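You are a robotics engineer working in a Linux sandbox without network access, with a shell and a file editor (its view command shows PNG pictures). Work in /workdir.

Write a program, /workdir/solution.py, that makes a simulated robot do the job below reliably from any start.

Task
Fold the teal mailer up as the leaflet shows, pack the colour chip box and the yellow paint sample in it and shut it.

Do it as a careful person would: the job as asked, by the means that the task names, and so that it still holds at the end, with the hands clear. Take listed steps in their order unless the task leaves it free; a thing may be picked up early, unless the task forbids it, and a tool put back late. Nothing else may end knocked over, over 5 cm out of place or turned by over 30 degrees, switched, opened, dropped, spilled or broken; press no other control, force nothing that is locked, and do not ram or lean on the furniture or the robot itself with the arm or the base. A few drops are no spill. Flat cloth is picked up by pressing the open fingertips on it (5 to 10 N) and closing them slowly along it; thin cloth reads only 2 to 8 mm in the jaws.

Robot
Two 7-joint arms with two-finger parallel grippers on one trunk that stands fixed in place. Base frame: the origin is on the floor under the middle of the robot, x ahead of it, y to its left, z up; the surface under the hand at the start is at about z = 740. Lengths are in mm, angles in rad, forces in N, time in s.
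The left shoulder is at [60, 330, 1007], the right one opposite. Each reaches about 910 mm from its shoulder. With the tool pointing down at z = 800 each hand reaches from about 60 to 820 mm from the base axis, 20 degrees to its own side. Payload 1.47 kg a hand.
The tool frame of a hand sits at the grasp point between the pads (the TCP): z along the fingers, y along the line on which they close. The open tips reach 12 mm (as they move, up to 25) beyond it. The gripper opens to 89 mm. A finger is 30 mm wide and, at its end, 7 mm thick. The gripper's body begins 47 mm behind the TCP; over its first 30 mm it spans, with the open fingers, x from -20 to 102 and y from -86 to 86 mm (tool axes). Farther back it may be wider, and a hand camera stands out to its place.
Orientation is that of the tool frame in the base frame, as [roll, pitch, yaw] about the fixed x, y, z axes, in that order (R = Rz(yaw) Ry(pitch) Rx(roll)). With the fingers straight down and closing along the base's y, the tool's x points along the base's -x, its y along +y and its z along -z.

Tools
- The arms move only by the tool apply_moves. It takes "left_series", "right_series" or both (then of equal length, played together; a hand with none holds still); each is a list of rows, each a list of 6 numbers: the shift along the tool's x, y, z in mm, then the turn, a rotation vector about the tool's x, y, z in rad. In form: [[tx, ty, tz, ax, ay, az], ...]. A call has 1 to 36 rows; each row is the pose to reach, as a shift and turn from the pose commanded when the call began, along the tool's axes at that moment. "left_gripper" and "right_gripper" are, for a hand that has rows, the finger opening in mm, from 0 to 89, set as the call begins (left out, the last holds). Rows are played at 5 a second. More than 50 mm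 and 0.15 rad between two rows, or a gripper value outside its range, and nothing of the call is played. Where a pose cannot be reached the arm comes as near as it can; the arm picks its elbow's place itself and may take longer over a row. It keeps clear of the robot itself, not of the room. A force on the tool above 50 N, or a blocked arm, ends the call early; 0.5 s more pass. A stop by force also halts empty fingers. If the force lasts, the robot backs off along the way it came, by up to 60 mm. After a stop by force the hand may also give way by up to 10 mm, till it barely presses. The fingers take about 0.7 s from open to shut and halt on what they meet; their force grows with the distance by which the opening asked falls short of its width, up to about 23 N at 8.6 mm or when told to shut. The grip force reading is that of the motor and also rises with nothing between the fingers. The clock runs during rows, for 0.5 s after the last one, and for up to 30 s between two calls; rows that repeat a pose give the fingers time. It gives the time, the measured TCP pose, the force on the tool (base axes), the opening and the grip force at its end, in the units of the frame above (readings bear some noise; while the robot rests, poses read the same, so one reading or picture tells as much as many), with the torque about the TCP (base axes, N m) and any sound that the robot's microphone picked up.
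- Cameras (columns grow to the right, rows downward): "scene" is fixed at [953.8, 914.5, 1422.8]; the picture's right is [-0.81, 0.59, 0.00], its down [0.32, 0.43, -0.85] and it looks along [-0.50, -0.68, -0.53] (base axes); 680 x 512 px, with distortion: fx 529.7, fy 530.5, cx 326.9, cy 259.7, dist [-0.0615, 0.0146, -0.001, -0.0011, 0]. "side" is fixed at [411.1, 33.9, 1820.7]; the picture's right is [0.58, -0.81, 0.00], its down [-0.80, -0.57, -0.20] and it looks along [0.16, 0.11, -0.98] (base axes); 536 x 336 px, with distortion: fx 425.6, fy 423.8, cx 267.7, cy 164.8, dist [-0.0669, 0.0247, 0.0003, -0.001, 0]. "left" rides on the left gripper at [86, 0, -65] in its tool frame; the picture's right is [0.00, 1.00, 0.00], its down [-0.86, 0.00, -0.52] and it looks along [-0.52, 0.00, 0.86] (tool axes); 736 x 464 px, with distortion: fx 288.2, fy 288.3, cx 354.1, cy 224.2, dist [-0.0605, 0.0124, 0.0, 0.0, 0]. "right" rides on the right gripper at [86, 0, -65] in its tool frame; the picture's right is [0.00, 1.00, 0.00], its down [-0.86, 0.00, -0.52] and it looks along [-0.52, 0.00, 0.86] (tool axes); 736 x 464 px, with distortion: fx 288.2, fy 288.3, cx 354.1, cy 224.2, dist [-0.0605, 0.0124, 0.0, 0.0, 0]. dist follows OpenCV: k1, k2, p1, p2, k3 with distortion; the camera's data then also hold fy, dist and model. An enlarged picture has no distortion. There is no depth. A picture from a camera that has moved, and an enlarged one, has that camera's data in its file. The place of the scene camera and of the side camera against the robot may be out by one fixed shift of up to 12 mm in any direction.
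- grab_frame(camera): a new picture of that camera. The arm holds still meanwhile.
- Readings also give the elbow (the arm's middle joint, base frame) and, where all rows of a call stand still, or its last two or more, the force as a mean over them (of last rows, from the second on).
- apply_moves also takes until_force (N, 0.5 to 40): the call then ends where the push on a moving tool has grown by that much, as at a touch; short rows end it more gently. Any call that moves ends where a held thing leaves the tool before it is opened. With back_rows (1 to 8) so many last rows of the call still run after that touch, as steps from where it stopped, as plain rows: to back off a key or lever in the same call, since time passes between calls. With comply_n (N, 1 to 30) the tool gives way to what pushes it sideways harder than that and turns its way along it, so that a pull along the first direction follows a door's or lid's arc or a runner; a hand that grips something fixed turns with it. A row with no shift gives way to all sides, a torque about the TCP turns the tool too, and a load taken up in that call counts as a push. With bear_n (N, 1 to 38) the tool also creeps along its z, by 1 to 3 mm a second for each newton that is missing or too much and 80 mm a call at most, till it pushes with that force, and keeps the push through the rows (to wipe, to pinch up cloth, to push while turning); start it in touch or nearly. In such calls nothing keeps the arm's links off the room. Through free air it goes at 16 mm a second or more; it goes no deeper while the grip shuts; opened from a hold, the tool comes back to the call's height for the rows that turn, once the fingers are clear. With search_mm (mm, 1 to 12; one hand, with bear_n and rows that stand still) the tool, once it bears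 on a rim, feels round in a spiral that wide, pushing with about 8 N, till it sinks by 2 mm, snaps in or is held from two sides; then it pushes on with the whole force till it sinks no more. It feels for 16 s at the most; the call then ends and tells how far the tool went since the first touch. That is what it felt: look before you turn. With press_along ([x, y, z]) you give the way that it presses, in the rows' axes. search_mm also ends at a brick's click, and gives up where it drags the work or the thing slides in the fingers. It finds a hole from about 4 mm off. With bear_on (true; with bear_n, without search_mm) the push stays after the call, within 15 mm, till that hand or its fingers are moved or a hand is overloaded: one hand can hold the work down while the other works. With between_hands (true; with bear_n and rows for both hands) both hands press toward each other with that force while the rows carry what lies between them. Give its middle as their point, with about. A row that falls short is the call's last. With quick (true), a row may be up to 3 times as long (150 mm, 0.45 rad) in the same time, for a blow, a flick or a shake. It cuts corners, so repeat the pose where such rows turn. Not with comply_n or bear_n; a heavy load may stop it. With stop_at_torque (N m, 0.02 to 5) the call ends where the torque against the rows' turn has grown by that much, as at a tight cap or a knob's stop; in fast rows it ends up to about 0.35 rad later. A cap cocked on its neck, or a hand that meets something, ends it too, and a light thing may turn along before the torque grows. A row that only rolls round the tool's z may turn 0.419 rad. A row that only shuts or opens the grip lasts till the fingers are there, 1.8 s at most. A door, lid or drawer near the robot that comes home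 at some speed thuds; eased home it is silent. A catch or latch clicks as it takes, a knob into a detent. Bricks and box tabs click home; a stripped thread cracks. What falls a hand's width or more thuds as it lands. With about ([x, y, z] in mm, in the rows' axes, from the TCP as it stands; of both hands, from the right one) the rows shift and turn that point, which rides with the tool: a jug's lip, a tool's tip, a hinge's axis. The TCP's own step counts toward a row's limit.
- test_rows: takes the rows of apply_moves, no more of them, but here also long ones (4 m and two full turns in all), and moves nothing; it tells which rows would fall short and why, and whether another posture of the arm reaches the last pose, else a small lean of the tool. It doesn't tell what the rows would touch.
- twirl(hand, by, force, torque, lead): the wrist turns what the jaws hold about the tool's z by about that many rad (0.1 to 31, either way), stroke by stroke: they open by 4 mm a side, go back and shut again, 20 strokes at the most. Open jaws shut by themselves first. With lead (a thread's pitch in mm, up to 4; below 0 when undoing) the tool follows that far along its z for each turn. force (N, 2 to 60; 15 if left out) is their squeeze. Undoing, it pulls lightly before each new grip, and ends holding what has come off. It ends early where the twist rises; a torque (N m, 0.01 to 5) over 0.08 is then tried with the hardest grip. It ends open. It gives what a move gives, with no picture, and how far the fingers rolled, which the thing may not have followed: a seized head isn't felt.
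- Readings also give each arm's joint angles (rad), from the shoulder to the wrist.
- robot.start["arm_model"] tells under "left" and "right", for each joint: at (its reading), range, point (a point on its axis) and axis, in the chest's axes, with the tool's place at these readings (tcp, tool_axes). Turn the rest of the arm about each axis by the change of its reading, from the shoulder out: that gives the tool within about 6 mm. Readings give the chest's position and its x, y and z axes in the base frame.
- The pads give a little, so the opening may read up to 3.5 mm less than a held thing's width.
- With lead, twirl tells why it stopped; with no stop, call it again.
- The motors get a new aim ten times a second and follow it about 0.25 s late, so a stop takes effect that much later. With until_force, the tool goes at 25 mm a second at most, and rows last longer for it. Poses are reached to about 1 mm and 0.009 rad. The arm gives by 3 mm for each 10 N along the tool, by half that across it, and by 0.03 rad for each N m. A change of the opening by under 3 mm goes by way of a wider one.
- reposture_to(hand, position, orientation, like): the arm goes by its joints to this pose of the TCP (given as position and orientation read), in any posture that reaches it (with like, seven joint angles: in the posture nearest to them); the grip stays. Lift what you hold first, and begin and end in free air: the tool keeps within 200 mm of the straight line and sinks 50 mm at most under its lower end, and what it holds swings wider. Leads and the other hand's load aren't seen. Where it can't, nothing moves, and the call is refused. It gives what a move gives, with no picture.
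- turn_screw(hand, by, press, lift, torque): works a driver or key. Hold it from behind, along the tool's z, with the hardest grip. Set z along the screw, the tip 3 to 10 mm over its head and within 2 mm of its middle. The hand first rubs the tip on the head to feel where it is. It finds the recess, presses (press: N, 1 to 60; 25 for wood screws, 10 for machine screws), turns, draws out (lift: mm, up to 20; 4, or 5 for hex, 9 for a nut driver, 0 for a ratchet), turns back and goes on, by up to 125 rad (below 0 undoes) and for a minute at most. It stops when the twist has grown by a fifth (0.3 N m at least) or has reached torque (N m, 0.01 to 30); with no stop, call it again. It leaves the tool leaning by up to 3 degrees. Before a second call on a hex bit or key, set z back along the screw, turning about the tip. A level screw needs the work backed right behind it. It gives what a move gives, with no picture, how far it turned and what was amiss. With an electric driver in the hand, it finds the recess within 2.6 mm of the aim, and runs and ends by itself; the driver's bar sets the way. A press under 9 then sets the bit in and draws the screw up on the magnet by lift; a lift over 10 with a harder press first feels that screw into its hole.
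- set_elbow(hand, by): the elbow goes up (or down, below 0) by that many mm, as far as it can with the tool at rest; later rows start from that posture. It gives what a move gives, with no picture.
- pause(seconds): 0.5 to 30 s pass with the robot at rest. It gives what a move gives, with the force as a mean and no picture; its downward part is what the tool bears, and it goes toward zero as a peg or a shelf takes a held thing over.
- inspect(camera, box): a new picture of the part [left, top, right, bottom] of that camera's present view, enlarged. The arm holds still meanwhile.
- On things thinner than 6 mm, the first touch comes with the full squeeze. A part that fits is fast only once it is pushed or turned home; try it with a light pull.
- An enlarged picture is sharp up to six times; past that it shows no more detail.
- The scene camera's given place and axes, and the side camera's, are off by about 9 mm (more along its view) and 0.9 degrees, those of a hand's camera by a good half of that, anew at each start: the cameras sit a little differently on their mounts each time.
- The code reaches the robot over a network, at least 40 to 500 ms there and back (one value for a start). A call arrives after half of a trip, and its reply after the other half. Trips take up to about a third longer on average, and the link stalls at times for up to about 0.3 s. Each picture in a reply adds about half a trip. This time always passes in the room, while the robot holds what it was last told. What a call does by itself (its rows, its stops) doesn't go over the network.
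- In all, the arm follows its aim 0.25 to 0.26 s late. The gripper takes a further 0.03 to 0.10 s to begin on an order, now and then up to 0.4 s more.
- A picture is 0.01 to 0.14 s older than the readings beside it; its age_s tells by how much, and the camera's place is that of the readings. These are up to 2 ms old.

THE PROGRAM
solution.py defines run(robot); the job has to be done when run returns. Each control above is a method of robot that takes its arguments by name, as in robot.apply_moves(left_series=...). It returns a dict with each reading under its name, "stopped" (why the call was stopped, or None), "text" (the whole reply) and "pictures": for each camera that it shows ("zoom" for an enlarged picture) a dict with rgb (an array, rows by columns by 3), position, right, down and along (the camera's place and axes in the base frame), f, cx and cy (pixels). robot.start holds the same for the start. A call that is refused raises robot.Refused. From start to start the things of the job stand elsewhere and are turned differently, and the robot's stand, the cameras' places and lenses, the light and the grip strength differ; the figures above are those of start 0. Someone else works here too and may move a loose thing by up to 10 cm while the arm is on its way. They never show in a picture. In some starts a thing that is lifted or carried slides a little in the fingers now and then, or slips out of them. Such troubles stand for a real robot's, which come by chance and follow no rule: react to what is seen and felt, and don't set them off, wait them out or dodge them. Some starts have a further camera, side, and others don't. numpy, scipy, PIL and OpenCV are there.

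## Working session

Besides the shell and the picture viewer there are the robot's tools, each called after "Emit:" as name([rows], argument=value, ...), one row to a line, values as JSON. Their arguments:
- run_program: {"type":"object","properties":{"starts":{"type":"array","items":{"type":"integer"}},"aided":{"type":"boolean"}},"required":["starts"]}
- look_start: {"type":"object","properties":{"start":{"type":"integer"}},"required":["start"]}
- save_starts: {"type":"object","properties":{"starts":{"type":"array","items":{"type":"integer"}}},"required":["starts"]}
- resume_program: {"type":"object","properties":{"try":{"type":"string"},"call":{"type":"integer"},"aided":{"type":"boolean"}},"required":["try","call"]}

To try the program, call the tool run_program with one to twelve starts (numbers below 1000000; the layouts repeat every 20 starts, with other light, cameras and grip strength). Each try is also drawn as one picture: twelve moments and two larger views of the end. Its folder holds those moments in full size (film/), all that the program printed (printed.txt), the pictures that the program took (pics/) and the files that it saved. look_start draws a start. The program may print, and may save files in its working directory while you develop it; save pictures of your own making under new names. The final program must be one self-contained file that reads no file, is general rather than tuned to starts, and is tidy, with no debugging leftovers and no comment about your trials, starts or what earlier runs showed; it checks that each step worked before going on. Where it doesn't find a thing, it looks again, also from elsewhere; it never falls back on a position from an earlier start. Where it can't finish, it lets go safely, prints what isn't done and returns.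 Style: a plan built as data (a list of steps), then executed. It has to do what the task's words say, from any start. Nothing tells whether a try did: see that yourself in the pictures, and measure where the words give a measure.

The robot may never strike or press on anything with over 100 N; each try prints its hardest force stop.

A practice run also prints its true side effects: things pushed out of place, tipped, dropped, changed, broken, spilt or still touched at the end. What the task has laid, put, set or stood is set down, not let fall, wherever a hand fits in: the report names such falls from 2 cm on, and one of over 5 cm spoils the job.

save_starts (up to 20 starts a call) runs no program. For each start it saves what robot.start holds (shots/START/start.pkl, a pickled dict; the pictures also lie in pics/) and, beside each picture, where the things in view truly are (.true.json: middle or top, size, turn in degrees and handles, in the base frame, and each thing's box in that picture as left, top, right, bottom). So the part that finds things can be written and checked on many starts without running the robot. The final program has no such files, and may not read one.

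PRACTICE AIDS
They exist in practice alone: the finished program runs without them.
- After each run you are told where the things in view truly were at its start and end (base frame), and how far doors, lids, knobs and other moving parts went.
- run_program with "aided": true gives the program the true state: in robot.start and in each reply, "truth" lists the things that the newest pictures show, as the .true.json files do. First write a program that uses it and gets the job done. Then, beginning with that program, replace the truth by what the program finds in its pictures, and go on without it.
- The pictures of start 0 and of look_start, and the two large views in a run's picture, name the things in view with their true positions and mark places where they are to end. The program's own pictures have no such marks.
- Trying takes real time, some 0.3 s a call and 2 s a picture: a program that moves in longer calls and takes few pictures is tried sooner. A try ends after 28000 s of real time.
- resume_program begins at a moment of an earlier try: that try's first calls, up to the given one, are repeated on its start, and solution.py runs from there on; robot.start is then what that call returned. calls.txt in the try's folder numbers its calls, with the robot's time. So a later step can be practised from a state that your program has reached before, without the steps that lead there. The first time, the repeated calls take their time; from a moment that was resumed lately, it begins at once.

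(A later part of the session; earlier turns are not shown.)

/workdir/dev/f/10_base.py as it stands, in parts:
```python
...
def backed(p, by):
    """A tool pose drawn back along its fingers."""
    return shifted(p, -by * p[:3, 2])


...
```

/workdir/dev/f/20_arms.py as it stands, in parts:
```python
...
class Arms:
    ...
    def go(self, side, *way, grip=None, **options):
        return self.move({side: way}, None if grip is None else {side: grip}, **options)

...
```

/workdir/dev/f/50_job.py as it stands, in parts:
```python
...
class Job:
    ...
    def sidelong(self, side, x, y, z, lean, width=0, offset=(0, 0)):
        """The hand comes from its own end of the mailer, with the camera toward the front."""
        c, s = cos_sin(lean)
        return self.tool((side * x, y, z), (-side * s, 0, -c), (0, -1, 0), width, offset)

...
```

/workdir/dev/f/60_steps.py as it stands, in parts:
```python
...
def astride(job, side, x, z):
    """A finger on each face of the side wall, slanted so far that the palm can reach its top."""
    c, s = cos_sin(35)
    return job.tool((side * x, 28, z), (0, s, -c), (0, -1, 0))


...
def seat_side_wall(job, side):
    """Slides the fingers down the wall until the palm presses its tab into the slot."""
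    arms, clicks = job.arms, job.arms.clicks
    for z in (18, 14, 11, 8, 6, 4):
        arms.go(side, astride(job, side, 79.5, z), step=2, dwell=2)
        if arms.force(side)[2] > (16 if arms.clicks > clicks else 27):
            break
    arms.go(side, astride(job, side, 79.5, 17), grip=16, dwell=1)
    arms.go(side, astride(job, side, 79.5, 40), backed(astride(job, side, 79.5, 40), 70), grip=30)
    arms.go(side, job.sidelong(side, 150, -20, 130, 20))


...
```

```bash
cd /workdir && cat dev/f/30_model.py dev/f/50_job.py dev/f/70_plan.py; cat dev/build.sh
```

```text
# ------------------------------------------------------------------------- the mailer and goods

BOARD = 3.0         # thickness of the card
WALL_Y = 51.5       # creases of the front and back wall
SIDE_X = 83.0       # creases of the side walls
FRONT_WALL = 57.8   # from its crease to its edge
HEIGHT = 58.5       # of a wall, from crease to crease
LID = 99.0          # length of the lid, from its hinge to the tuck flap
MIDDLE = vec(0, 40, 0)      # centre of the smallest circle round the flat blank

EARS = ("front ear", "back ear")
SIDE_WALL = ("outer wall", "wall top", "inner wall")

Panel = namedtuple("Panel", "parent hinge axis outline")


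def mirrored(half):
    return half + [(-x, y) for x, y in reversed(half)]


def named(part, side):
    return f"{HAND[side]} {part}"


def blank_panels():
    """The panels of the flat blank; each folds up about its hinge by a positive angle."""
    notch = [(10.5 * c, -109.3 + 10.5 * s) for c, s in map(cos_sin, (0, 30, 60, 85))]
    corner = [(47 + 20 * c, 241.5 + 20 * s) for c, s in map(cos_sin, (0, 22, 45, 68, 90))]
    wing = [(71.7, 112), (80, 115), (89, 119.5), (98, 126), (107, 135.5), (121.3, 155.5), (121.3, 185), (71.7, 202)]
    ear = [(79.7, 54.5), (123, 54.5), (126, 57.5), (126, 92), (102.5, 106), (79.7, 107)]
    panels = {
        "floor": Panel(None, (0, 0), (1, 0), mirrored([(83, -51.5), (83, 51.5)])),
        "front wall": Panel("floor", (0, -51.5), (-1, 0), mirrored([(79.7, -51.5), (79.7, -109.3)] + notch)),
        "back wall": Panel("floor", (0, 51.5), (1, 0), mirrored([(79.7, 51.5), (79.7, 110)])),
        "lid": Panel("back wall", (0, 110), (1, 0), mirrored([(71.7, 110), (71.7, 209)])),
        "tuck flap": Panel("lid", (0, 209), (1, 0), mirrored([(67, 209)] + corner)),
    }
    for side in SIDES:
        for part, parent, outline in (
                ("front ear", "front wall", [(x, -y) for x, y in ear]),
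                ("back ear", "back wall", ear),
                ("outer wall", "floor", [(83, -52.5), (141.5, -52.5), (141.5, 52.5), (83, 52.5)]),
                ("wall top", named("outer wall", side), [(141.5, -48), (148.5, -48), (148.5, 48), (141.5, 48)]),
                ("inner wall", named("wall top", side), [(148.5, -48), (205, -45), (205, 45), (148.5, 48)]),
                ("wing", "lid", wing)):
            outline = [(side * x, y) for x, y in outline]
            panels[named(part, side)] = Panel(parent, (outline[0][0], 0), (0, -side), outline)
    return panels


PANELS = blank_panels()
CREASES = list(PANELS)[1:]     # each is named after the panel that it carries


def panel_poses(angles):
    """Where each panel is in the mailer's frame when the creases stand at these angles."""
    poses = {}
    for name, panel in PANELS.items():
        fold = turned((*panel.axis, 0), angles[name], vec(*panel.hinge, BOARD / 2))
        poses[name] = poses[panel.parent] @ fold if panel.parent else fold
    return poses


def distance_from_blank(point):
    """How far a point of the mailer's frame lies outside the flat blank."""
    where = (float(point[0]), float(point[1]))
    return min(-cv2.pointPolygonTest(np.float32(panel.outline), where, True) for panel in PANELS.values())


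# It is gripped at the height grip_z and set down in the mailer at set_x.
Good = namedtuple("Good", "name colour length width height grip_z set_x")
SAMPLE = Good("yellow paint sample", "yellow", 76, 40, 20, 5.5, 20)
CHIP_BOX = Good("colour chip box", "blue", 70, 45, 17, 8.0, -22)
GOODS = (SAMPLE, CHIP_BOX)


# -------------------------------------------------------------------------------------- the job

# The mailer is folded with its lid toward the robot, where the lid reaches over the table's edge.
WORKPLACE = lying(540, 40, 90)
TURNING_PLACE = vec(470, 40)
OVERHEAD = {side: pose(axes((0, -0.2 * side, -1), (0, side, 0)), (560, 40 + 180 * side, 980)) for side in SIDES}


class Job:
    """What is known of the mailer and the goods, and tool poses relative to the mailer."""

    def __init__(self, robot):
        self.arms = Arms(robot)
        self.eyes = Eyes(self.arms, robot.start["pictures"])
        self.mailer = None                          # its pose
        self.angles = dict.fromkeys(PANELS, 0.0)    # of its creases
        self.goods = dict.fromkeys(GOODS)           # their poses, where known

    def local(self, point):
        return transform(inverse(self.mailer), point)

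    def tool(self, tip, along, camera, width=0, offset=(0, 0)):
        return self.mailer @ tool_pose(tip, along, camera, width, offset)

    def sidelong(self, side, x, y, z, lean, width=0, offset=(0, 0)):
        """The hand comes from its own end of the mailer, with the camera toward the front."""
        c, s = cos_sin(lean)
        return self.tool((side * x, y, z), (-side * s, 0, -c), (0, -1, 0), width, offset)

    def moved(self, tool, motion):
        """A tool pose after a motion given in the mailer's frame."""
        return self.mailer @ motion @ inverse(self.mailer) @ tool

    def is_rolled(self, side):
        """A side wall stays upright only once its tab has caught."""
        return self.angles[named("outer wall", side)] > 80

    def is_packed(self, good):
        place = self.goods[good]
        return (place is not None and all(map(self.is_rolled, SIDES))
                and (np.abs(self.local(place[:3, 3])[:2]) < (70, 42)).all())

    def stand_by(self, *sides, height=0):
        """Takes hands to where they are clear of the mailer and their cameras see it."""
        ahead = 0 if self.mailer is None else np.clip(transform(self.mailer, MIDDLE)[0] - 560, 0, 60)
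        place = shifted(WORKPLACE, (ahead, 0, 0))
        goals = {side: place @ tool_pose((side * 190, -20, 150), (-side, 0.35, -1), (0, -1, 0)) for side in sides}
        for side in sides:
            if self.arms.joints(side)[5] < 0:
                self.unwind(side)
        self.arms.fly(goals, dict.fromkeys(sides, 0), height)

    def unwind(self, side):
        """Brings an arm into its usual posture, high beside the work."""
        with suppress(Trouble):
            self.arms.go(side, lifted(side, self.arms.aim[side], 1020))
        self.arms.reposture(side, pose(axes(DOWN, (1, 0, 0)), (480, 40 + side * 280, 1040)))

    def survey(self, creases):
        """Measures the mailer and looks for the goods; the named creases may have changed much."""
        views = [self.eyes.look(side) for side in SIDES]
        try:
            self.mailer, self.angles = self.eyes.measure_mailer(views, self.mailer, self.angles, creases)
        except Trouble:
            self.arms.fly(OVERHEAD, height=980)
            views += [self.eyes.look(side) for side in SIDES]
            self.stand_by(*SIDES, height=980)
            self.mailer, self.angles = self.eyes.measure_mailer(views, self.mailer, self.angles, CREASES)
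        for side in filter(self.is_rolled, SIDES):
            self.angles.update({named(part, side): 90 for part in (*EARS, *SIDE_WALL)})
        self.spot_goods(views + self.eyes.fixed_views())

    def spot_goods(self, views):
        for good, believed in self.goods.items():
            seen = self.eyes.find_good(good, views, self.mailer if believed is None else believed)
            self.goods[good] = believed if seen is None else seen

    def confirm(self, side):
        """Checks with one hand's camera that the mailer is where the hands take it to be."""
        seen, share = self.eyes.track_mailer([self.eyes.look(side)], self.mailer, self.angles)
        require(share > 0.15 and np.less(gap(seen, self.mailer), (12, 0.12)).all(), "the mailer has moved")

    def put_aside(self, side):
        """Sets a good that is still in the hand down on the table, beside the mailer."""
        arms = self.arms
        x, y, z = self.local(arms.tip(side))
        if abs(x) < 150 and abs(y) < 100 and all(map(self.is_rolled, SIDES)):
            above = raised(arms.aim[side], 90 - z)
            arms.go(side, above, shifted(above, self.mailer[:3, :3] @ (side * 190 - x, -10 - y, 0)), step=20)
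        arms.touch(side, raised(arms.aim[side], TABLE_Z - arms.tip(side)[2]), 3)

    def clear_hands(self):
        """Lets go of whatever is held and takes the hands out of the way."""
        arms = self.arms
        for side in SIDES:
            with suppress(Trouble):
                if side in arms.holding and arms.width(side) > 12:
                    self.put_aside(side)
        for side in SIDES:
            with suppress(Trouble):
                arms.let_go(side, arms.width(side) + 12 * (side in arms.holding))
                if arms.tip(side)[2] < TABLE_Z + 230:
                    above = raised(arms.aim[side], 12)
                    arms.go(side, above, backed(above, 60), step=20)
        for side in sorted(SIDES, key=lambda hand: -arms.tip(hand)[2]):
            try:
                self.stand_by(side, height=1000)
            except Trouble:
                self.unwind(side)
                self.stand_by(side, height=1000)


# ------------------------------------------------------------------------------------- the plan

# An action is repeated until its check holds. "creases" are those that the action changes, and
# "needs" are the steps whose checks have to hold, or be made to hold again, before each try.
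Step = namedtuple("Step", "goal action check creases needs", defaults=((), ()))
TRIES = 4


def crease_step(goal, action, least, creases, needs=()):
    return Step(goal, action, lambda job: all(job.angles[crease] >= least for crease in creases), creases, needs)


FIND = Step("find the mailer and the goods", look_around, lambda job: job.eyes.calibrated)
MAKE_ROOM = Step("move the goods out of the way", make_room, lambda job: not goods_in_the_way(job))
BRING_NEAR = Step("bring the front wall within reach", push_nearer, lambda job: not push_needed(job.mailer))
FRONT = crease_step("fold up the front wall", fold_front_wall, 74, ["front wall"], [MAKE_ROOM, BRING_NEAR])
PLACE = Step("slide the mailer to the workplace", slide_to_workplace, at_workplace)
BACK = crease_step("fold up the back wall", fold_back_wall, 76, ["back wall"], [MAKE_ROOM, PLACE])
EAR_STEPS = {side: crease_step(f"fold in the {HAND[side]} ears", partial(fold_ears, side=side), 72,
                               [named(ear, side) for ear in EARS], [MAKE_ROOM]) for side in SIDES}
SIDE_STEPS = {side: Step(f"roll in the {HAND[side]} side wall", partial(roll_side_wall, side=side),
                         partial(Job.is_rolled, side=side), [named(part, side) for part in SIDE_WALL],
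                         [MAKE_ROOM, EAR_STEPS[side]]) for side in SIDES}
PACK_SAMPLE = Step(f"pack the {SAMPLE.name}", partial(pack, good=SAMPLE), partial(Job.is_packed, good=SAMPLE),
                   (), [PLACE])
PUSH_ASIDE = Step("make room beside it", push_sample_aside,
                  lambda job: job.is_packed(SAMPLE) and job.local(job.goods[SAMPLE][:3, 3])[0] > 33, (), [PACK_SAMPLE])
PACK_CHIP_BOX = Step(f"pack the {CHIP_BOX.name}", partial(pack, good=CHIP_BOX),
                     partial(Job.is_packed, good=CHIP_BOX), (), [PLACE, PUSH_ASIDE])
WING_STEPS = [crease_step(f"fold the lid's {HAND[side]} wing", partial(fold_wing, side=side), 81,
                          [named("wing", side)], [PLACE]) for side in SIDES]
TUCK = crease_step("fold the tuck flap", fold_tuck, 40, ["tuck flap"], [PLACE])
SHUT = Step("shut the lid", shut_lid, lambda job: lid_opening(job) < 9, ["lid", "tuck flap"], [*WING_STEPS, TUCK])

PLAN = [FIND, MAKE_ROOM, BRING_NEAR, FRONT, BACK, EAR_STEPS[RIGHT], EAR_STEPS[LEFT], SIDE_STEPS[LEFT],
        SIDE_STEPS[RIGHT], PACK_SAMPLE, PUSH_ASIDE, PACK_CHIP_BOX, *WING_STEPS, TUCK, SHUT]


def take_stock(job, step):
    """Looks at the mailer and the goods after an action, and after a failed one at what it needs."""
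    if job.eyes.calibrated:
        job.survey(step.creases)
        needed = [crease for need in step.needs for crease in need.creases]
        if needed and not step.check(job):
            job.survey(needed)


def carry_out(job, step):
    """Tries a step until its check holds; tells whether it does."""
    for _ in range(TRIES):
        if step.check(job):
            return True
        if not all(carry_out(job, need) for need in step.needs):
            return False
        try:
            step.action(job)
        except Trouble as trouble:
            print(f"Trying to {step.goal}: {trouble}.")
            job.clear_hands()
        take_stock(job, step)
    return step.check(job)


def run(robot):
    job = Job(robot)
    for index, step in enumerate(PLAN):
        try:
            done = carry_out(job, step)
        except Trouble as trouble:
            print(f"Giving up: {trouble}.")
            done = False
        if not done:
            print("Not done: " + "; ".join(later.goal for later in PLAN[index:]) + ".")
            return
    print("The mailer is folded, packed and shut.")
#!/bin/bash
# usage: build.sh [addon files in dev/]  -> solution.py
cd /workdir
cat dev/f/[1-7]*.py > solution.py
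for a in "$@"; do cat dev/$a.py >> solution.py; done
python3 -m py_compile solution.py && wc -l solution.py
```

```bash
cd /workdir && cat dev/f/40_eyes.py
```

```text
# --------------------------------------------------------------------------------------- seeing

LEAST = {"teal": 0.075, "yellow": 0.16, "blue": 0.065}      # score of a pixel of that colour
MOVES = ("x", "y", "yaw")

Sighting = namedtuple("Sighting", "place misfit pixel_size")


def colour_scores(rgb):
    """How teal, yellow and blue each pixel is, whatever its brightness."""
    r, g, b = np.float32(rgb).transpose(2, 0, 1)
    total = r + g + b + 15
    return {"teal": (np.minimum(g, b) - r) / total, "yellow": (np.minimum(r, g) - b - abs(r - g) / 2) / total,
            "blue": (b - np.maximum(r, g)) / total}, total


def coverage(rgb, core):
    """The share of each pixel that belongs to a region, judged by the colours on both sides of its edge."""
    def mean_nearby(weight):
        weight = np.float32(weight)[..., None]
        return cv2.GaussianBlur(rgb * weight, (0, 0), 1.5) / (cv2.GaussianBlur(weight, (0, 0), 1.5)[..., None] + 1e-9)

    away = cv2.distanceTransform(np.uint8(~core), cv2.DIST_L2, 5)
    inner, outer = mean_nearby(core), mean_nearby(np.minimum(away, 3) ** 3)
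    share = ((rgb - outer) * (inner - outer)).sum(axis=-1) / (((inner - outer) ** 2).sum(axis=-1) + 1)
    return np.float32(np.where(core, np.maximum(share, 0.6), np.clip(share, 0, 1) * (away < 2.5)))


def sampled(image, pixels):
    """The image's values at pixels given as columns and rows; 0 outside it."""
    return map_coordinates(image, (pixels[..., 1], pixels[..., 0]), order=1)


class Slab:
    """A panel as a solid: points round its rim, their outward directions and its bounding planes."""

    def __init__(self, outline, spacing=5):
        corners = np.array(outline, float)
        self.rim = np.vstack([np.linspace(a, b, int(np.linalg.norm(b - a) / spacing) + 1, endpoint=False)
                              for a, b in zip(corners, np.roll(corners, -1, axis=0))])
        self.outward = outward_steps(self.rim)
        self.cut = np.array([distance_from_blank(p + 1.5 * unit(n)) > 0.3 for p, n in zip(self.rim, self.outward)])
        solid = [(x, y, z) for x, y in corners for z in (0, BOARD)]
        self.planes = np.unique(ConvexHull(solid).equations.round(4), axis=0)

    def face(self, eye):
        """The rim of the face that is turned to the eye, which is given in the panel's frame."""
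        return np.c_[self.rim, np.full(len(self.rim), BOARD * (eye[2] > BOARD / 2))]

    def hides(self, eye, points):
        slope = self.planes[:, :3] @ (points - eye).T + 1e-9
        share = -(self.planes @ (*eye, 1))[:, None] / slope
        return np.where(slope < 0, share, 0).max(axis=0) < np.where(slope > 0, share, 0.994).min(axis=0, initial=0.994)

    def shows_edge(self, eye):
        """At which points of the rim the eye sees the brown cut edge beside the face."""
        sight = eye - self.face(eye)
        facing = (sight[:, :2] * self.outward).sum(axis=1) / np.linalg.norm(self.outward, axis=1)
        return self.cut & (facing > 0.4 * np.linalg.norm(sight, axis=1))


def outward_steps(ring):
    """At each point of a ring, the outward normal, as long as the point's share of the ring."""
    tangent = (np.roll(ring, -1, axis=0) - np.roll(ring, 1, axis=0)) / 2
    return tangent[:, ::-1] * (1, -1) * np.sign(cv2.contourArea(np.float32(ring), True))


SLABS = {name: Slab(panel.outline) for name, panel in PANELS.items()}


class View:
    """A picture, its camera and what is teal in it."""

    def __init__(self, camera, picture, corrections):
        self.camera, self.corrections = camera, corrections
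        self.given = pose(np.transpose([picture[axis] for axis in ("right", "down", "along")]), picture["position"])
        self.focal, self.centre = vec(picture["f"], picture.get("fy", picture["f"])), vec(picture["cx"], picture["cy"])
        self.distortion = np.array(picture.get("dist", np.zeros(5)), float)
        self.scores, brightness = colour_scores(picture["rgb"])
        # From -1 to 1; a black pixel tells nothing, as it may be a finger in front of the card.
        teal = np.clip(self.scores["teal"] / LEAST["teal"] - 1, -1, 1)
        self.evidence = np.where(teal < 0, teal * np.clip(brightness / 60 - 1.2, 0, 1), teal)
        fine = np.uint8(cv2.resize(coverage(picture["rgb"], teal > 0), None, fx=2, fy=2) > 0.5)
        outside, inside = (cv2.distanceTransform(mask, cv2.DIST_L2, 5) for mask in (1 - fine, fine))
        self.distance = cv2.resize(outside - inside + fine - 0.5, None, fx=0.5, fy=0.5) / 2

    def pose(self):
        error = self.corrections[self.camera]
        return self.given @ pose(cv2.Rodrigues(np.radians(error[3:]))[0], error[:3])

    def project(self, points):
        local = transform(inverse(self.pose()), points)
        flat = np.clip(local[..., :2] / np.maximum(local[..., 2:], 1), -3, 3)
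        k1, k2, p1, p2, k3 = self.distortion
        square = (flat ** 2).sum(axis=-1, keepdims=True)
        tangential = 2 * flat * (flat @ (p2, p1))[..., None] + square * (p2, p1)
        return (flat * (1 + square * (k1 + square * (k2 + square * k3))) + tangential) * self.focal + self.centre

    def on_level(self, pixels, z):
        """The points at height z that some pixels show."""
        flat = cv2.undistortPoints(((pixels - self.centre) / self.focal)[:, None], np.eye(3), self.distortion)
        camera = self.pose()
        rays = np.c_[flat[:, 0], np.ones(len(flat))] @ camera[:3, :3].T
        return camera[:3, 3] + rays * (z - camera[2, 3]) / np.minimum(rays[:, 2:], -0.01)

    def sightings(self, good):
        """Where patches of a good's colour would lie on the table, and how far each is from its size."""
        mask = cv2.morphologyEx(np.uint8(self.scores[good.colour] > LEAST[good.colour]), cv2.MORPH_CLOSE, np.ones((3, 3)))
        for contour in cv2.findContours(mask, cv2.RETR_EXTERNAL, cv2.CHAIN_APPROX_SIMPLE)[0]:
            if cv2.contourArea(contour) < 40:
                continue
            outline = self.on_level(cv2.convexHull(contour)[:, 0], TABLE_Z + good.height / 2)
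            corners = cv2.boxPoints(cv2.minAreaRect(np.float32(outline[:, :2])))
            across, along = sorted(corners[1::2] - corners[0], key=np.linalg.norm)
            place = lying(*corners.mean(axis=0), heading(along))
            sight = (place[:3, 3] - self.pose()[:3, 3]) @ place[:3, :3]
            expected = vec(good.length, good.width) + 0.6 * good.height * np.abs(sight[:2] / sight[2])
            misfit = np.abs(np.log((np.linalg.norm((along, across), axis=1) + 1) / expected)).sum()
            yield Sighting(place, misfit, sight @ sight / -sight[2] / self.focal[0])

    def shows(self, pixels, margin=3):
        return ((pixels > margin) & (pixels < np.flip(self.evidence.shape) - margin - 1)).all(axis=-1)

    def eye_in(self, poses):
        eye = self.pose()[:3, 3]
        return {name: (eye - p[:3, 3]) @ p[:3, :3] for name, p in poses.items()}

    def rims(self, poses):
        """For each panel, points round the face that it turns to the camera."""
        return [transform(poses[name], SLABS[name].face(eye)) for name, eye in self.eye_in(poses).items()]

    def draw(self, poses):
        """The silhouette, the rims' pixels with their outward steps, and which of them end the teal."""
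        eyes, rims = self.eye_in(poses), self.rims(poses)
        points = np.vstack(rims)
        pixels = self.project(points)
        rings = np.split(pixels, np.cumsum([len(rim) for rim in rims[:-1]]))
        silhouette = np.zeros(self.evidence.shape, np.uint8)
        for ring in rings:
            cv2.fillPoly(silhouette, [np.int32(np.round(ring * 16))], 1, shift=4)
        outward = np.vstack([outward_steps(ring) for ring in rings])
        beyond = pixels + 3 * outward / (np.linalg.norm(outward, axis=1, keepdims=True) + 1e-6)
        ends = (sampled(silhouette, beyond.round()) == 0) | np.concatenate(
            [SLABS[name].shows_edge(eye) for name, eye in eyes.items()])
        ends &= self.shows(pixels) & np.concatenate(
            [[abs(eye[2] - BOARD / 2) > 15] * len(SLABS[name].rim) for name, eye in eyes.items()])
        for name, eye in eyes.items():
            ends[ends] = ~SLABS[name].hides(eye, transform(inverse(poses[name]), points[ends]))
        return silhouette, pixels, outward, ends

    def agreement(self, poses):
        """How well the panels cover what is teal and their rims lie on its edges, in pixels."""
        silhouette, pixels, outward, ends = self.draw(poses)
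        length = np.linalg.norm(outward[ends], axis=1)
        normal = outward[ends] / (length[:, None] + 1e-6)
        inside, outside = (sampled(self.evidence, pixels[ends] + step * normal) for step in (-2, 1.5))
        return self.evidence[silhouette > 0].sum() + 2 * (inside - outside - 0.3) @ length

    def misses(self, poses, chosen):
        """By how many pixels the chosen points of the rims lie outside what is teal."""
        pixels = self.project(np.vstack(self.rims(poses))[chosen])
        return sampled(self.distance, pixels)


class Shape(namedtuple("Shape", "mailer angles")):
    """The mailer's pose and the angles of its creases."""

    def changed(self, by):
        angles = {name: angle + by.get(name, 0) for name, angle in self.angles.items()}
        return Shape(self.mailer @ lying(*(by.get(name, 0) for name in MOVES), z=0), angles)

    def poses(self):
        return {name: self.mailer @ p for name, p in panel_poses(self.angles).items()}


def scan(views, shape, name, changes):
    """Makes that one of the changes to a crease or to the pose which agrees best with the views."""
    def merit(change):
        poses = shape.changed({name: change}).poses()
        return sum(view.agreement(poses) for view in views) - abs(change)

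    return shape.changed({name: max((0, *changes), key=merit)})


def refine(views, shape, creases, cameras=(), tolerances=(4, 1.5, 0.8)):
    """Fits the outline to the teal edges by the pose, some creases and some cameras' errors.

    Returns the shape and the share of its outline that lies on such edges.
    """
    names = [*MOVES, *creases]
    corrections = views[0].corrections
    spread = np.r_[[50] * 3, [4] * len(creases), ([2] * 3 + [0.25] * 3) * len(cameras)]

    def poses_at(values):
        corrections.update(zip(cameras, values[len(names):].reshape(-1, 6)))
        return shape.changed(dict(zip(names, values))).poses()

    def misses(values):
        poses = poses_at(values)
        return np.concatenate([view.misses(poses, points) for view, points in zip(views, chosen)])

    fitted = np.zeros(len(spread))
    for tolerance in tolerances:
        poses = poses_at(fitted)
        chosen = [view.draw(poses)[3] for view in views]
        for _ in range(4):
            miss = misses(fitted)
            slope = np.transpose([(misses(fitted + step) - miss) / step.sum() for step in np.eye(len(fitted)) * 0.2])
            weighted = slope.T / (1 + (miss / tolerance) ** 2) ** 2
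            fitted -= np.linalg.solve(weighted @ slope + np.diag(spread ** -2.0), weighted @ miss + fitted / spread ** 2)
    miss = misses(fitted)
    return shape.changed(dict(zip(names, fitted))), (np.abs(miss) < 1.5).sum() / (len(miss) + 50)


class Eyes:
    """Takes pictures and finds the mailer and the goods in them."""

    def __init__(self, arms, pictures):
        self.arms = arms
        self.corrections = defaultdict(lambda: np.zeros(6))     # each camera's shift and turn on its mount
        self.calibrated = False
        self.start_views = [View(camera, picture, self.corrections) for camera, picture in pictures.items()]

    def grab(self, camera):
        return View(camera, self.arms.call("grab_frame", camera=camera)["pictures"][camera], self.corrections)

    def look(self, side):
        return self.grab(HAND[side])

    def fixed_views(self):
        return [self.grab(view.camera) for view in self.start_views if view.camera not in HAND.values()]

    @staticmethod
    def find_blank(views, cell=6):
        """Slides and turns the flat blank over a map of what is teal on the table."""
        xs, ys = np.arange(100, 1050, cell), np.arange(-600, 700, cell)
        table = np.stack(np.broadcast_arrays(xs[None], ys[:, None], TABLE_Z + BOARD), axis=-1)
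        teal = sum(np.clip(sampled(view.evidence, view.project(table)), -0.5, 1) for view in views)
        half, best = 280 // cell, (-np.inf, None)
        for yaw in range(0, 360, 4):
            stencil = np.zeros((2 * half + 1,) * 2, np.float32)
            for panel in PANELS.values():
                corners = np.array(panel.outline) @ lying(0, 0, yaw)[:2, :2].T / cell + half
                cv2.fillPoly(stencil, [np.int32(corners.round())], 1)
            _, merit, _, (column, row) = cv2.minMaxLoc(cv2.filter2D(teal, -1, stencil, borderType=cv2.BORDER_CONSTANT))
            best = max(best, (merit, lying(xs[column], ys[row], yaw)), key=lambda match: match[0])
        return best[1]

    def calibrate(self, views, mailer):
        """Finds the flat blank's exact pose together with the errors of the cameras."""
        shape, share = refine(views, Shape(mailer, dict.fromkeys(PANELS, 0.0)), (),
                              sorted({view.camera for view in views}), (20, 10, 5, 2.5, 1.2, 0.8))
        require(share > 0.55, "the flat blank is not to be seen")
        self.calibrated = True
        return shape.mailer

    @staticmethod
    def measure_mailer(views, mailer, angles, creases):
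        """Measures the mailer, given how it was and which creases may have changed much."""
        def scanned(shape, names):
            for name in names:
                values = np.arange(-120, 121, 6) if name in MOVES else np.arange(-10, 106, 4) - shape.angles[name]
                shape = scan(views, shape, name, values)
            return shape

        shape, share = refine(views, Shape(mailer, angles), CREASES, tolerances=(8, 4, 1.5))
        shape, share = refine(views, scanned(shape, creases * 2), CREASES)
        if share < 0.5:
            shape = scanned(Shape(mailer, angles), [*MOVES, *creases, "front wall", "back wall", "lid"] * 3)
            shape, share = refine(views, shape, CREASES, tolerances=(8, 4, 1.5))
            shape, share = refine(views, scanned(shape, CREASES), CREASES)
        require(share > 0.4, "the mailer is not to be seen")
        return shape

    @staticmethod
    def track_mailer(views, mailer, angles):
        """The mailer's pose as fitted from the given one, and the share of its outline that is seen."""
        shape, share = refine(views, Shape(mailer, angles), CREASES, tolerances=(20, 10, 4, 1.5))
        return shape.mailer, share

    @staticmethod
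    def find_good(good, views, near):
        """A good's pose, or None. If it is partly hidden, it counts only near the expected place."""
        def plausible(sighting):
            x, y = sighting.place[:2, 3]
            return 300 < x < 900 and abs(y) < 700 and sighting.misfit < (1.3 if gap(sighting.place, near)[0] < 65 else 0.5)

        sightings = [sighting for view in views for sighting in view.sightings(good) if plausible(sighting)]
        return min(sightings, key=lambda s: s.misfit + s.pixel_size / 20).place if sightings else None
```

```bash
cd /workdir && python3 - <<'EOF'
p='dev/f/60_steps.py'
s=open(p).read()
old='''    arms.go(side, astride(job, side, 79.5, 40), backed(astride(job, side, 79.5, 40), 70), grip=30)
    arms.go(side, job.sidelong(side, 150, -20, 130, 20))
'''
new='''    arms.go(side, astride(job, side, 79.5, 35), job.sidelong(side, 79.5, -8, 75, 0),
            job.sidelong(side, 150, -20, 130, 20), grip=30)
'''
assert old in s
open(p,'w').write(s.replace(old,new))
EOF
time python3 dev/mock.py - 2 2>&1 | tail -30; cat dev/log.py
```

```text
2 597s 295 calls way ['col'] push 0 scoop [522.0, -1.0, 28.0] parked [[589.0, 459.0], [545.0, -355.0]] []
     ('wall', 'raise_flat_side_wall:1228<roll_side_wall:1282') (np.float64(-413.0), 'elbow')
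     ('wall', 'raise_flat_side_wall:1230<roll_side_wall:1282') (np.float64(-412.1), 'elbow')


# ---- DEV: logging, dumps -------------------------------------------------------------------
import pickle, time as _time
DEV = dict(truth={}, shots=[], label='', job=None, elbow=0, log=open('log.txt', 'w'), seen=set(), t0=_time.process_time(), ncall=0)
SHORT = (('outer wall', 'h1'), ('wall top', 'h2'), ('inner wall', 'h3'), ('front ear', 'fe'), ('back ear', 'be'), ('front wall', 'FW'), ('back wall', 'BW'), ('tuck flap', 'tuck'), ('left ', 'L'), ('right ', 'R'))
def LOG(*a):
    print(*a, file=DEV['log'], flush=True)
def short(n):
    for a, b in SHORT: n = n.replace(a, b)
    return n
def our_name(n):
    n = n[12:].replace('lid wing', 'wing')
    return n.replace('left', '@').replace('right', 'left').replace('@', 'right')
def true_angles():
    return {our_name(k): t['now'] for k, t in DEV['truth'].items() if 'now' in t and k.startswith('teal mailer ')}
def true_pose():
    m = DEV['truth'].get('teal mailer')
    if not m: return None
    ys = [m['yaw']]
    for k, o in (('front wall', 180), ('back wall', 0), ('right outer wall', -90), ('left outer wall', 90), ('lid', 0), ('tuck flap', 0)):
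        t = DEV['truth'].get('teal mailer ' + k)
        if t and t['stamp'] == m['stamp']: ys.append(m['yaw'] + wrapped(heading(t['axis']) - o - m['yaw']))
    return lying(*m['centre'][:2], np.mean(ys))
def true_good(g):
    t = DEV['truth'].get(g.name)
    return t and lying(*t['centre'][:2], t['yaw'], t['foot_top_z'][0])
def xy(p):
    return 'None' if p is None else f"({p[0,3]:.1f},{p[1,3]:.1f},{yaw_of(p):.1f})"
def angs(a):
    return ' '.join(f"{short(k)}={v:.0f}" for k, v in a.items() if abs(v) > 3.5)
_note = Arms.note
def note(self, reply):
    _note(self, reply)
    tr = reply.get('truth')
    if tr:
        for t in (tr['things'] if isinstance(tr, dict) else tr):
            DEV['truth'][t['name']] = dict(t, stamp=DEV.get('moves', 0))
    for ln in reply.get('text', '').split('\n'):
        if ln.startswith('heard') or ('out of reach' in ln and not ln.endswith('row 1')) or (ln.startswith('stopped') and 'changed by as much' not in ln): LOG('   !', DEV['ncall'], ln[:170])
    if 'right_elbow' in reply: DEV['elbow'] = min(DEV['elbow'], reply['right_elbow'][1])
    return reply
Arms.note = note
_call = Arms.call
def call(self, control, **a):
    DEV['ncall'] += 1
    if control not in ('grab_frame', 'inspect'): DEV['moves'] = DEV.get('moves', 0) + 1
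    before = self.reading
    r = _call(self, control, **a)
    job = DEV['job']
    if control == 'set_elbow':
        LOG('   elbow', a['hand'], np.round(before[a['hand'] + '_elbow']), np.round(r[a['hand'] + '_elbow']), r['stopped'] or '')
    if control == 'apply_moves' and job is not None and job.mailer is not None:
        o = ''
        for s in SIDES:
            if HAND[s] + '_series' in a or np.linalg.norm(self.force(s)) > 2.5:
                o += f" {HAND[s][0].upper()}{np.round(job.local(self.tip(s)), 1).tolist()} F{np.round(job.mailer[:3, :3].T @ self.force(s), 1).tolist()} w{self.width(s)} q6={self.joints(s)[5]:.1f}"
        import sys
        f = sys._getframe(1); names = []
        while f and f.f_code.co_name != 'carry_out':
            if f.f_code.co_name not in ('move', 'go', 'call', 'fly_to'): names.append(f.f_code.co_name)
            f = f.f_back
        LOG(f"  {DEV['ncall']} {'<'.join(names[:2])}{o} E{r['right_elbow'][1]:.0f}")
    if control == 'grab_frame':
        DEV['shots'].append(dict(label=DEV['label'], camera=a['camera'], picture=r['pictures'][a['camera']], moves=DEV['moves'] if 'moves' in DEV else 0,
                                 at=dict(self.at), width={s: self.width(s) for s in SIDES}, truth=dict(DEV['truth']), ncall=DEV['ncall'],
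                                 mailer=None if job is None else job.mailer, angles=None if job is None else dict(job.angles)))
    return r
Arms.call = call
_fly = Arms.fly
def fly(self, goals, *a, **k):
    n = DEV['ncall']; _fly(self, goals, *a, **k)
    LOG('   fly err', [np.round(self.at[s][:3, 3] - g[:3, 3], 1).tolist() for s, g in goals.items()])
_init = Job.__init__
def init(self, robot):
    _init(self, robot); DEV['job'] = self
    DEV['start'] = dict(pictures=robot.start['pictures'], at=dict(self.arms.at), truth=dict(DEV['truth']))
Job.__init__ = init
_stock = take_stock
def take_stock(job, step):
    _stock(job, step)
    o = f"== {step.goal} call {DEV['ncall']} t={job.arms.reading['time_s']:.0f} cpu={_time.process_time() - DEV['t0']:.0f} E{DEV['elbow']:.0f} clicks {job.arms.clicks} M{xy(job.mailer)} {angs(job.angles)} | " + ' '.join(xy(p) for p in job.goods.values())
    LOG(o); DEV['elbow'] = 0
    if DEV['truth']: LOG(f"   true M{xy(true_pose())} {angs(true_angles())} | " + ' '.join(xy(true_good(g)) for g in GOODS))
    with open(f"state_{DEV['ncall']}.pkl", 'wb') as f: pickle.dump(dict(mailer=job.mailer, angles=job.angles, goods={g.name: p for g, p in job.goods.items()}, eyes=dict(getattr(job.eyes, 'corrections', {})), goal=step.goal), f)
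_refine = refine
def refine(*a, **k):
    r = _refine(*a, **k); DEV['share'] = r[1]; return r
def perr(p):
    t = true_pose()
    if t is None: return ''
    d = inverse(t) @ p
    return f"err({d[0,3]:.1f},{d[1,3]:.1f},{yaw_of(d):.1f})"
_track = Eyes.track_mailer
def track(views, mailer, angles):
    t = _time.process_time(); seen, share = _track(views, mailer, angles)
    d = inverse(mailer) @ seen
    import sys
    LOG(f"   ? {DEV['ncall']} {sys._getframe(2).f_code.co_name} {views[0].camera} share {share:.2f} moved({d[0,3]:.1f},{d[1,3]:.1f},{yaw_of(d):.1f}) seen {perr(seen)} believed {perr(mailer)} cpu {_time.process_time() - t:.1f}")
    return (mailer, 1) if DEV.get('trust') else (seen, share)
Eyes.track_mailer = staticmethod(track)
_measure = Eyes.measure_mailer
def measure(views, *a):
    t = _time.process_time()
    try:
        r = _measure(views, *a)
    except Trouble:
        LOG(f"   ! {DEV['ncall']} measure failed, share {DEV['share']:.2f}"); raise
    ta = true_angles()
    LOG(f"   m share {DEV['share']:.2f} {perr(r.mailer)} cpu {_time.process_time() - t:.1f} " + ' '.join(f"{short(k)}{v - ta[k]:+.0f}" for k, v in r.angles.items() if k in ta and abs(v - ta[k]) > 5))
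    return r
Eyes.measure_mailer = staticmethod(measure)
_carry = carry_out
def carry_out(job, step):
    DEV['label'] = step.goal
    if DEV.get('stop') and step.goal.startswith(DEV['stop']): return False
    return _carry(job, step)
_print = print
def print(*a, **k):
    if 'file' not in k: _print(*a, file=DEV['log'], flush=True)
    _print(*a, **k)
_run = run
def run(robot):
    try:
        _run(robot)
    finally:
        with open('shots.pkl', 'wb') as f: pickle.dump(dict(start=DEV.get('start'), shots=DEV['shots']), f)
real	0m37.484s
user	0m37.323s
sys	0m0.216s
```

```bash
cd /workdir && dev/build.sh log
```

```text
1655 solution.py
```

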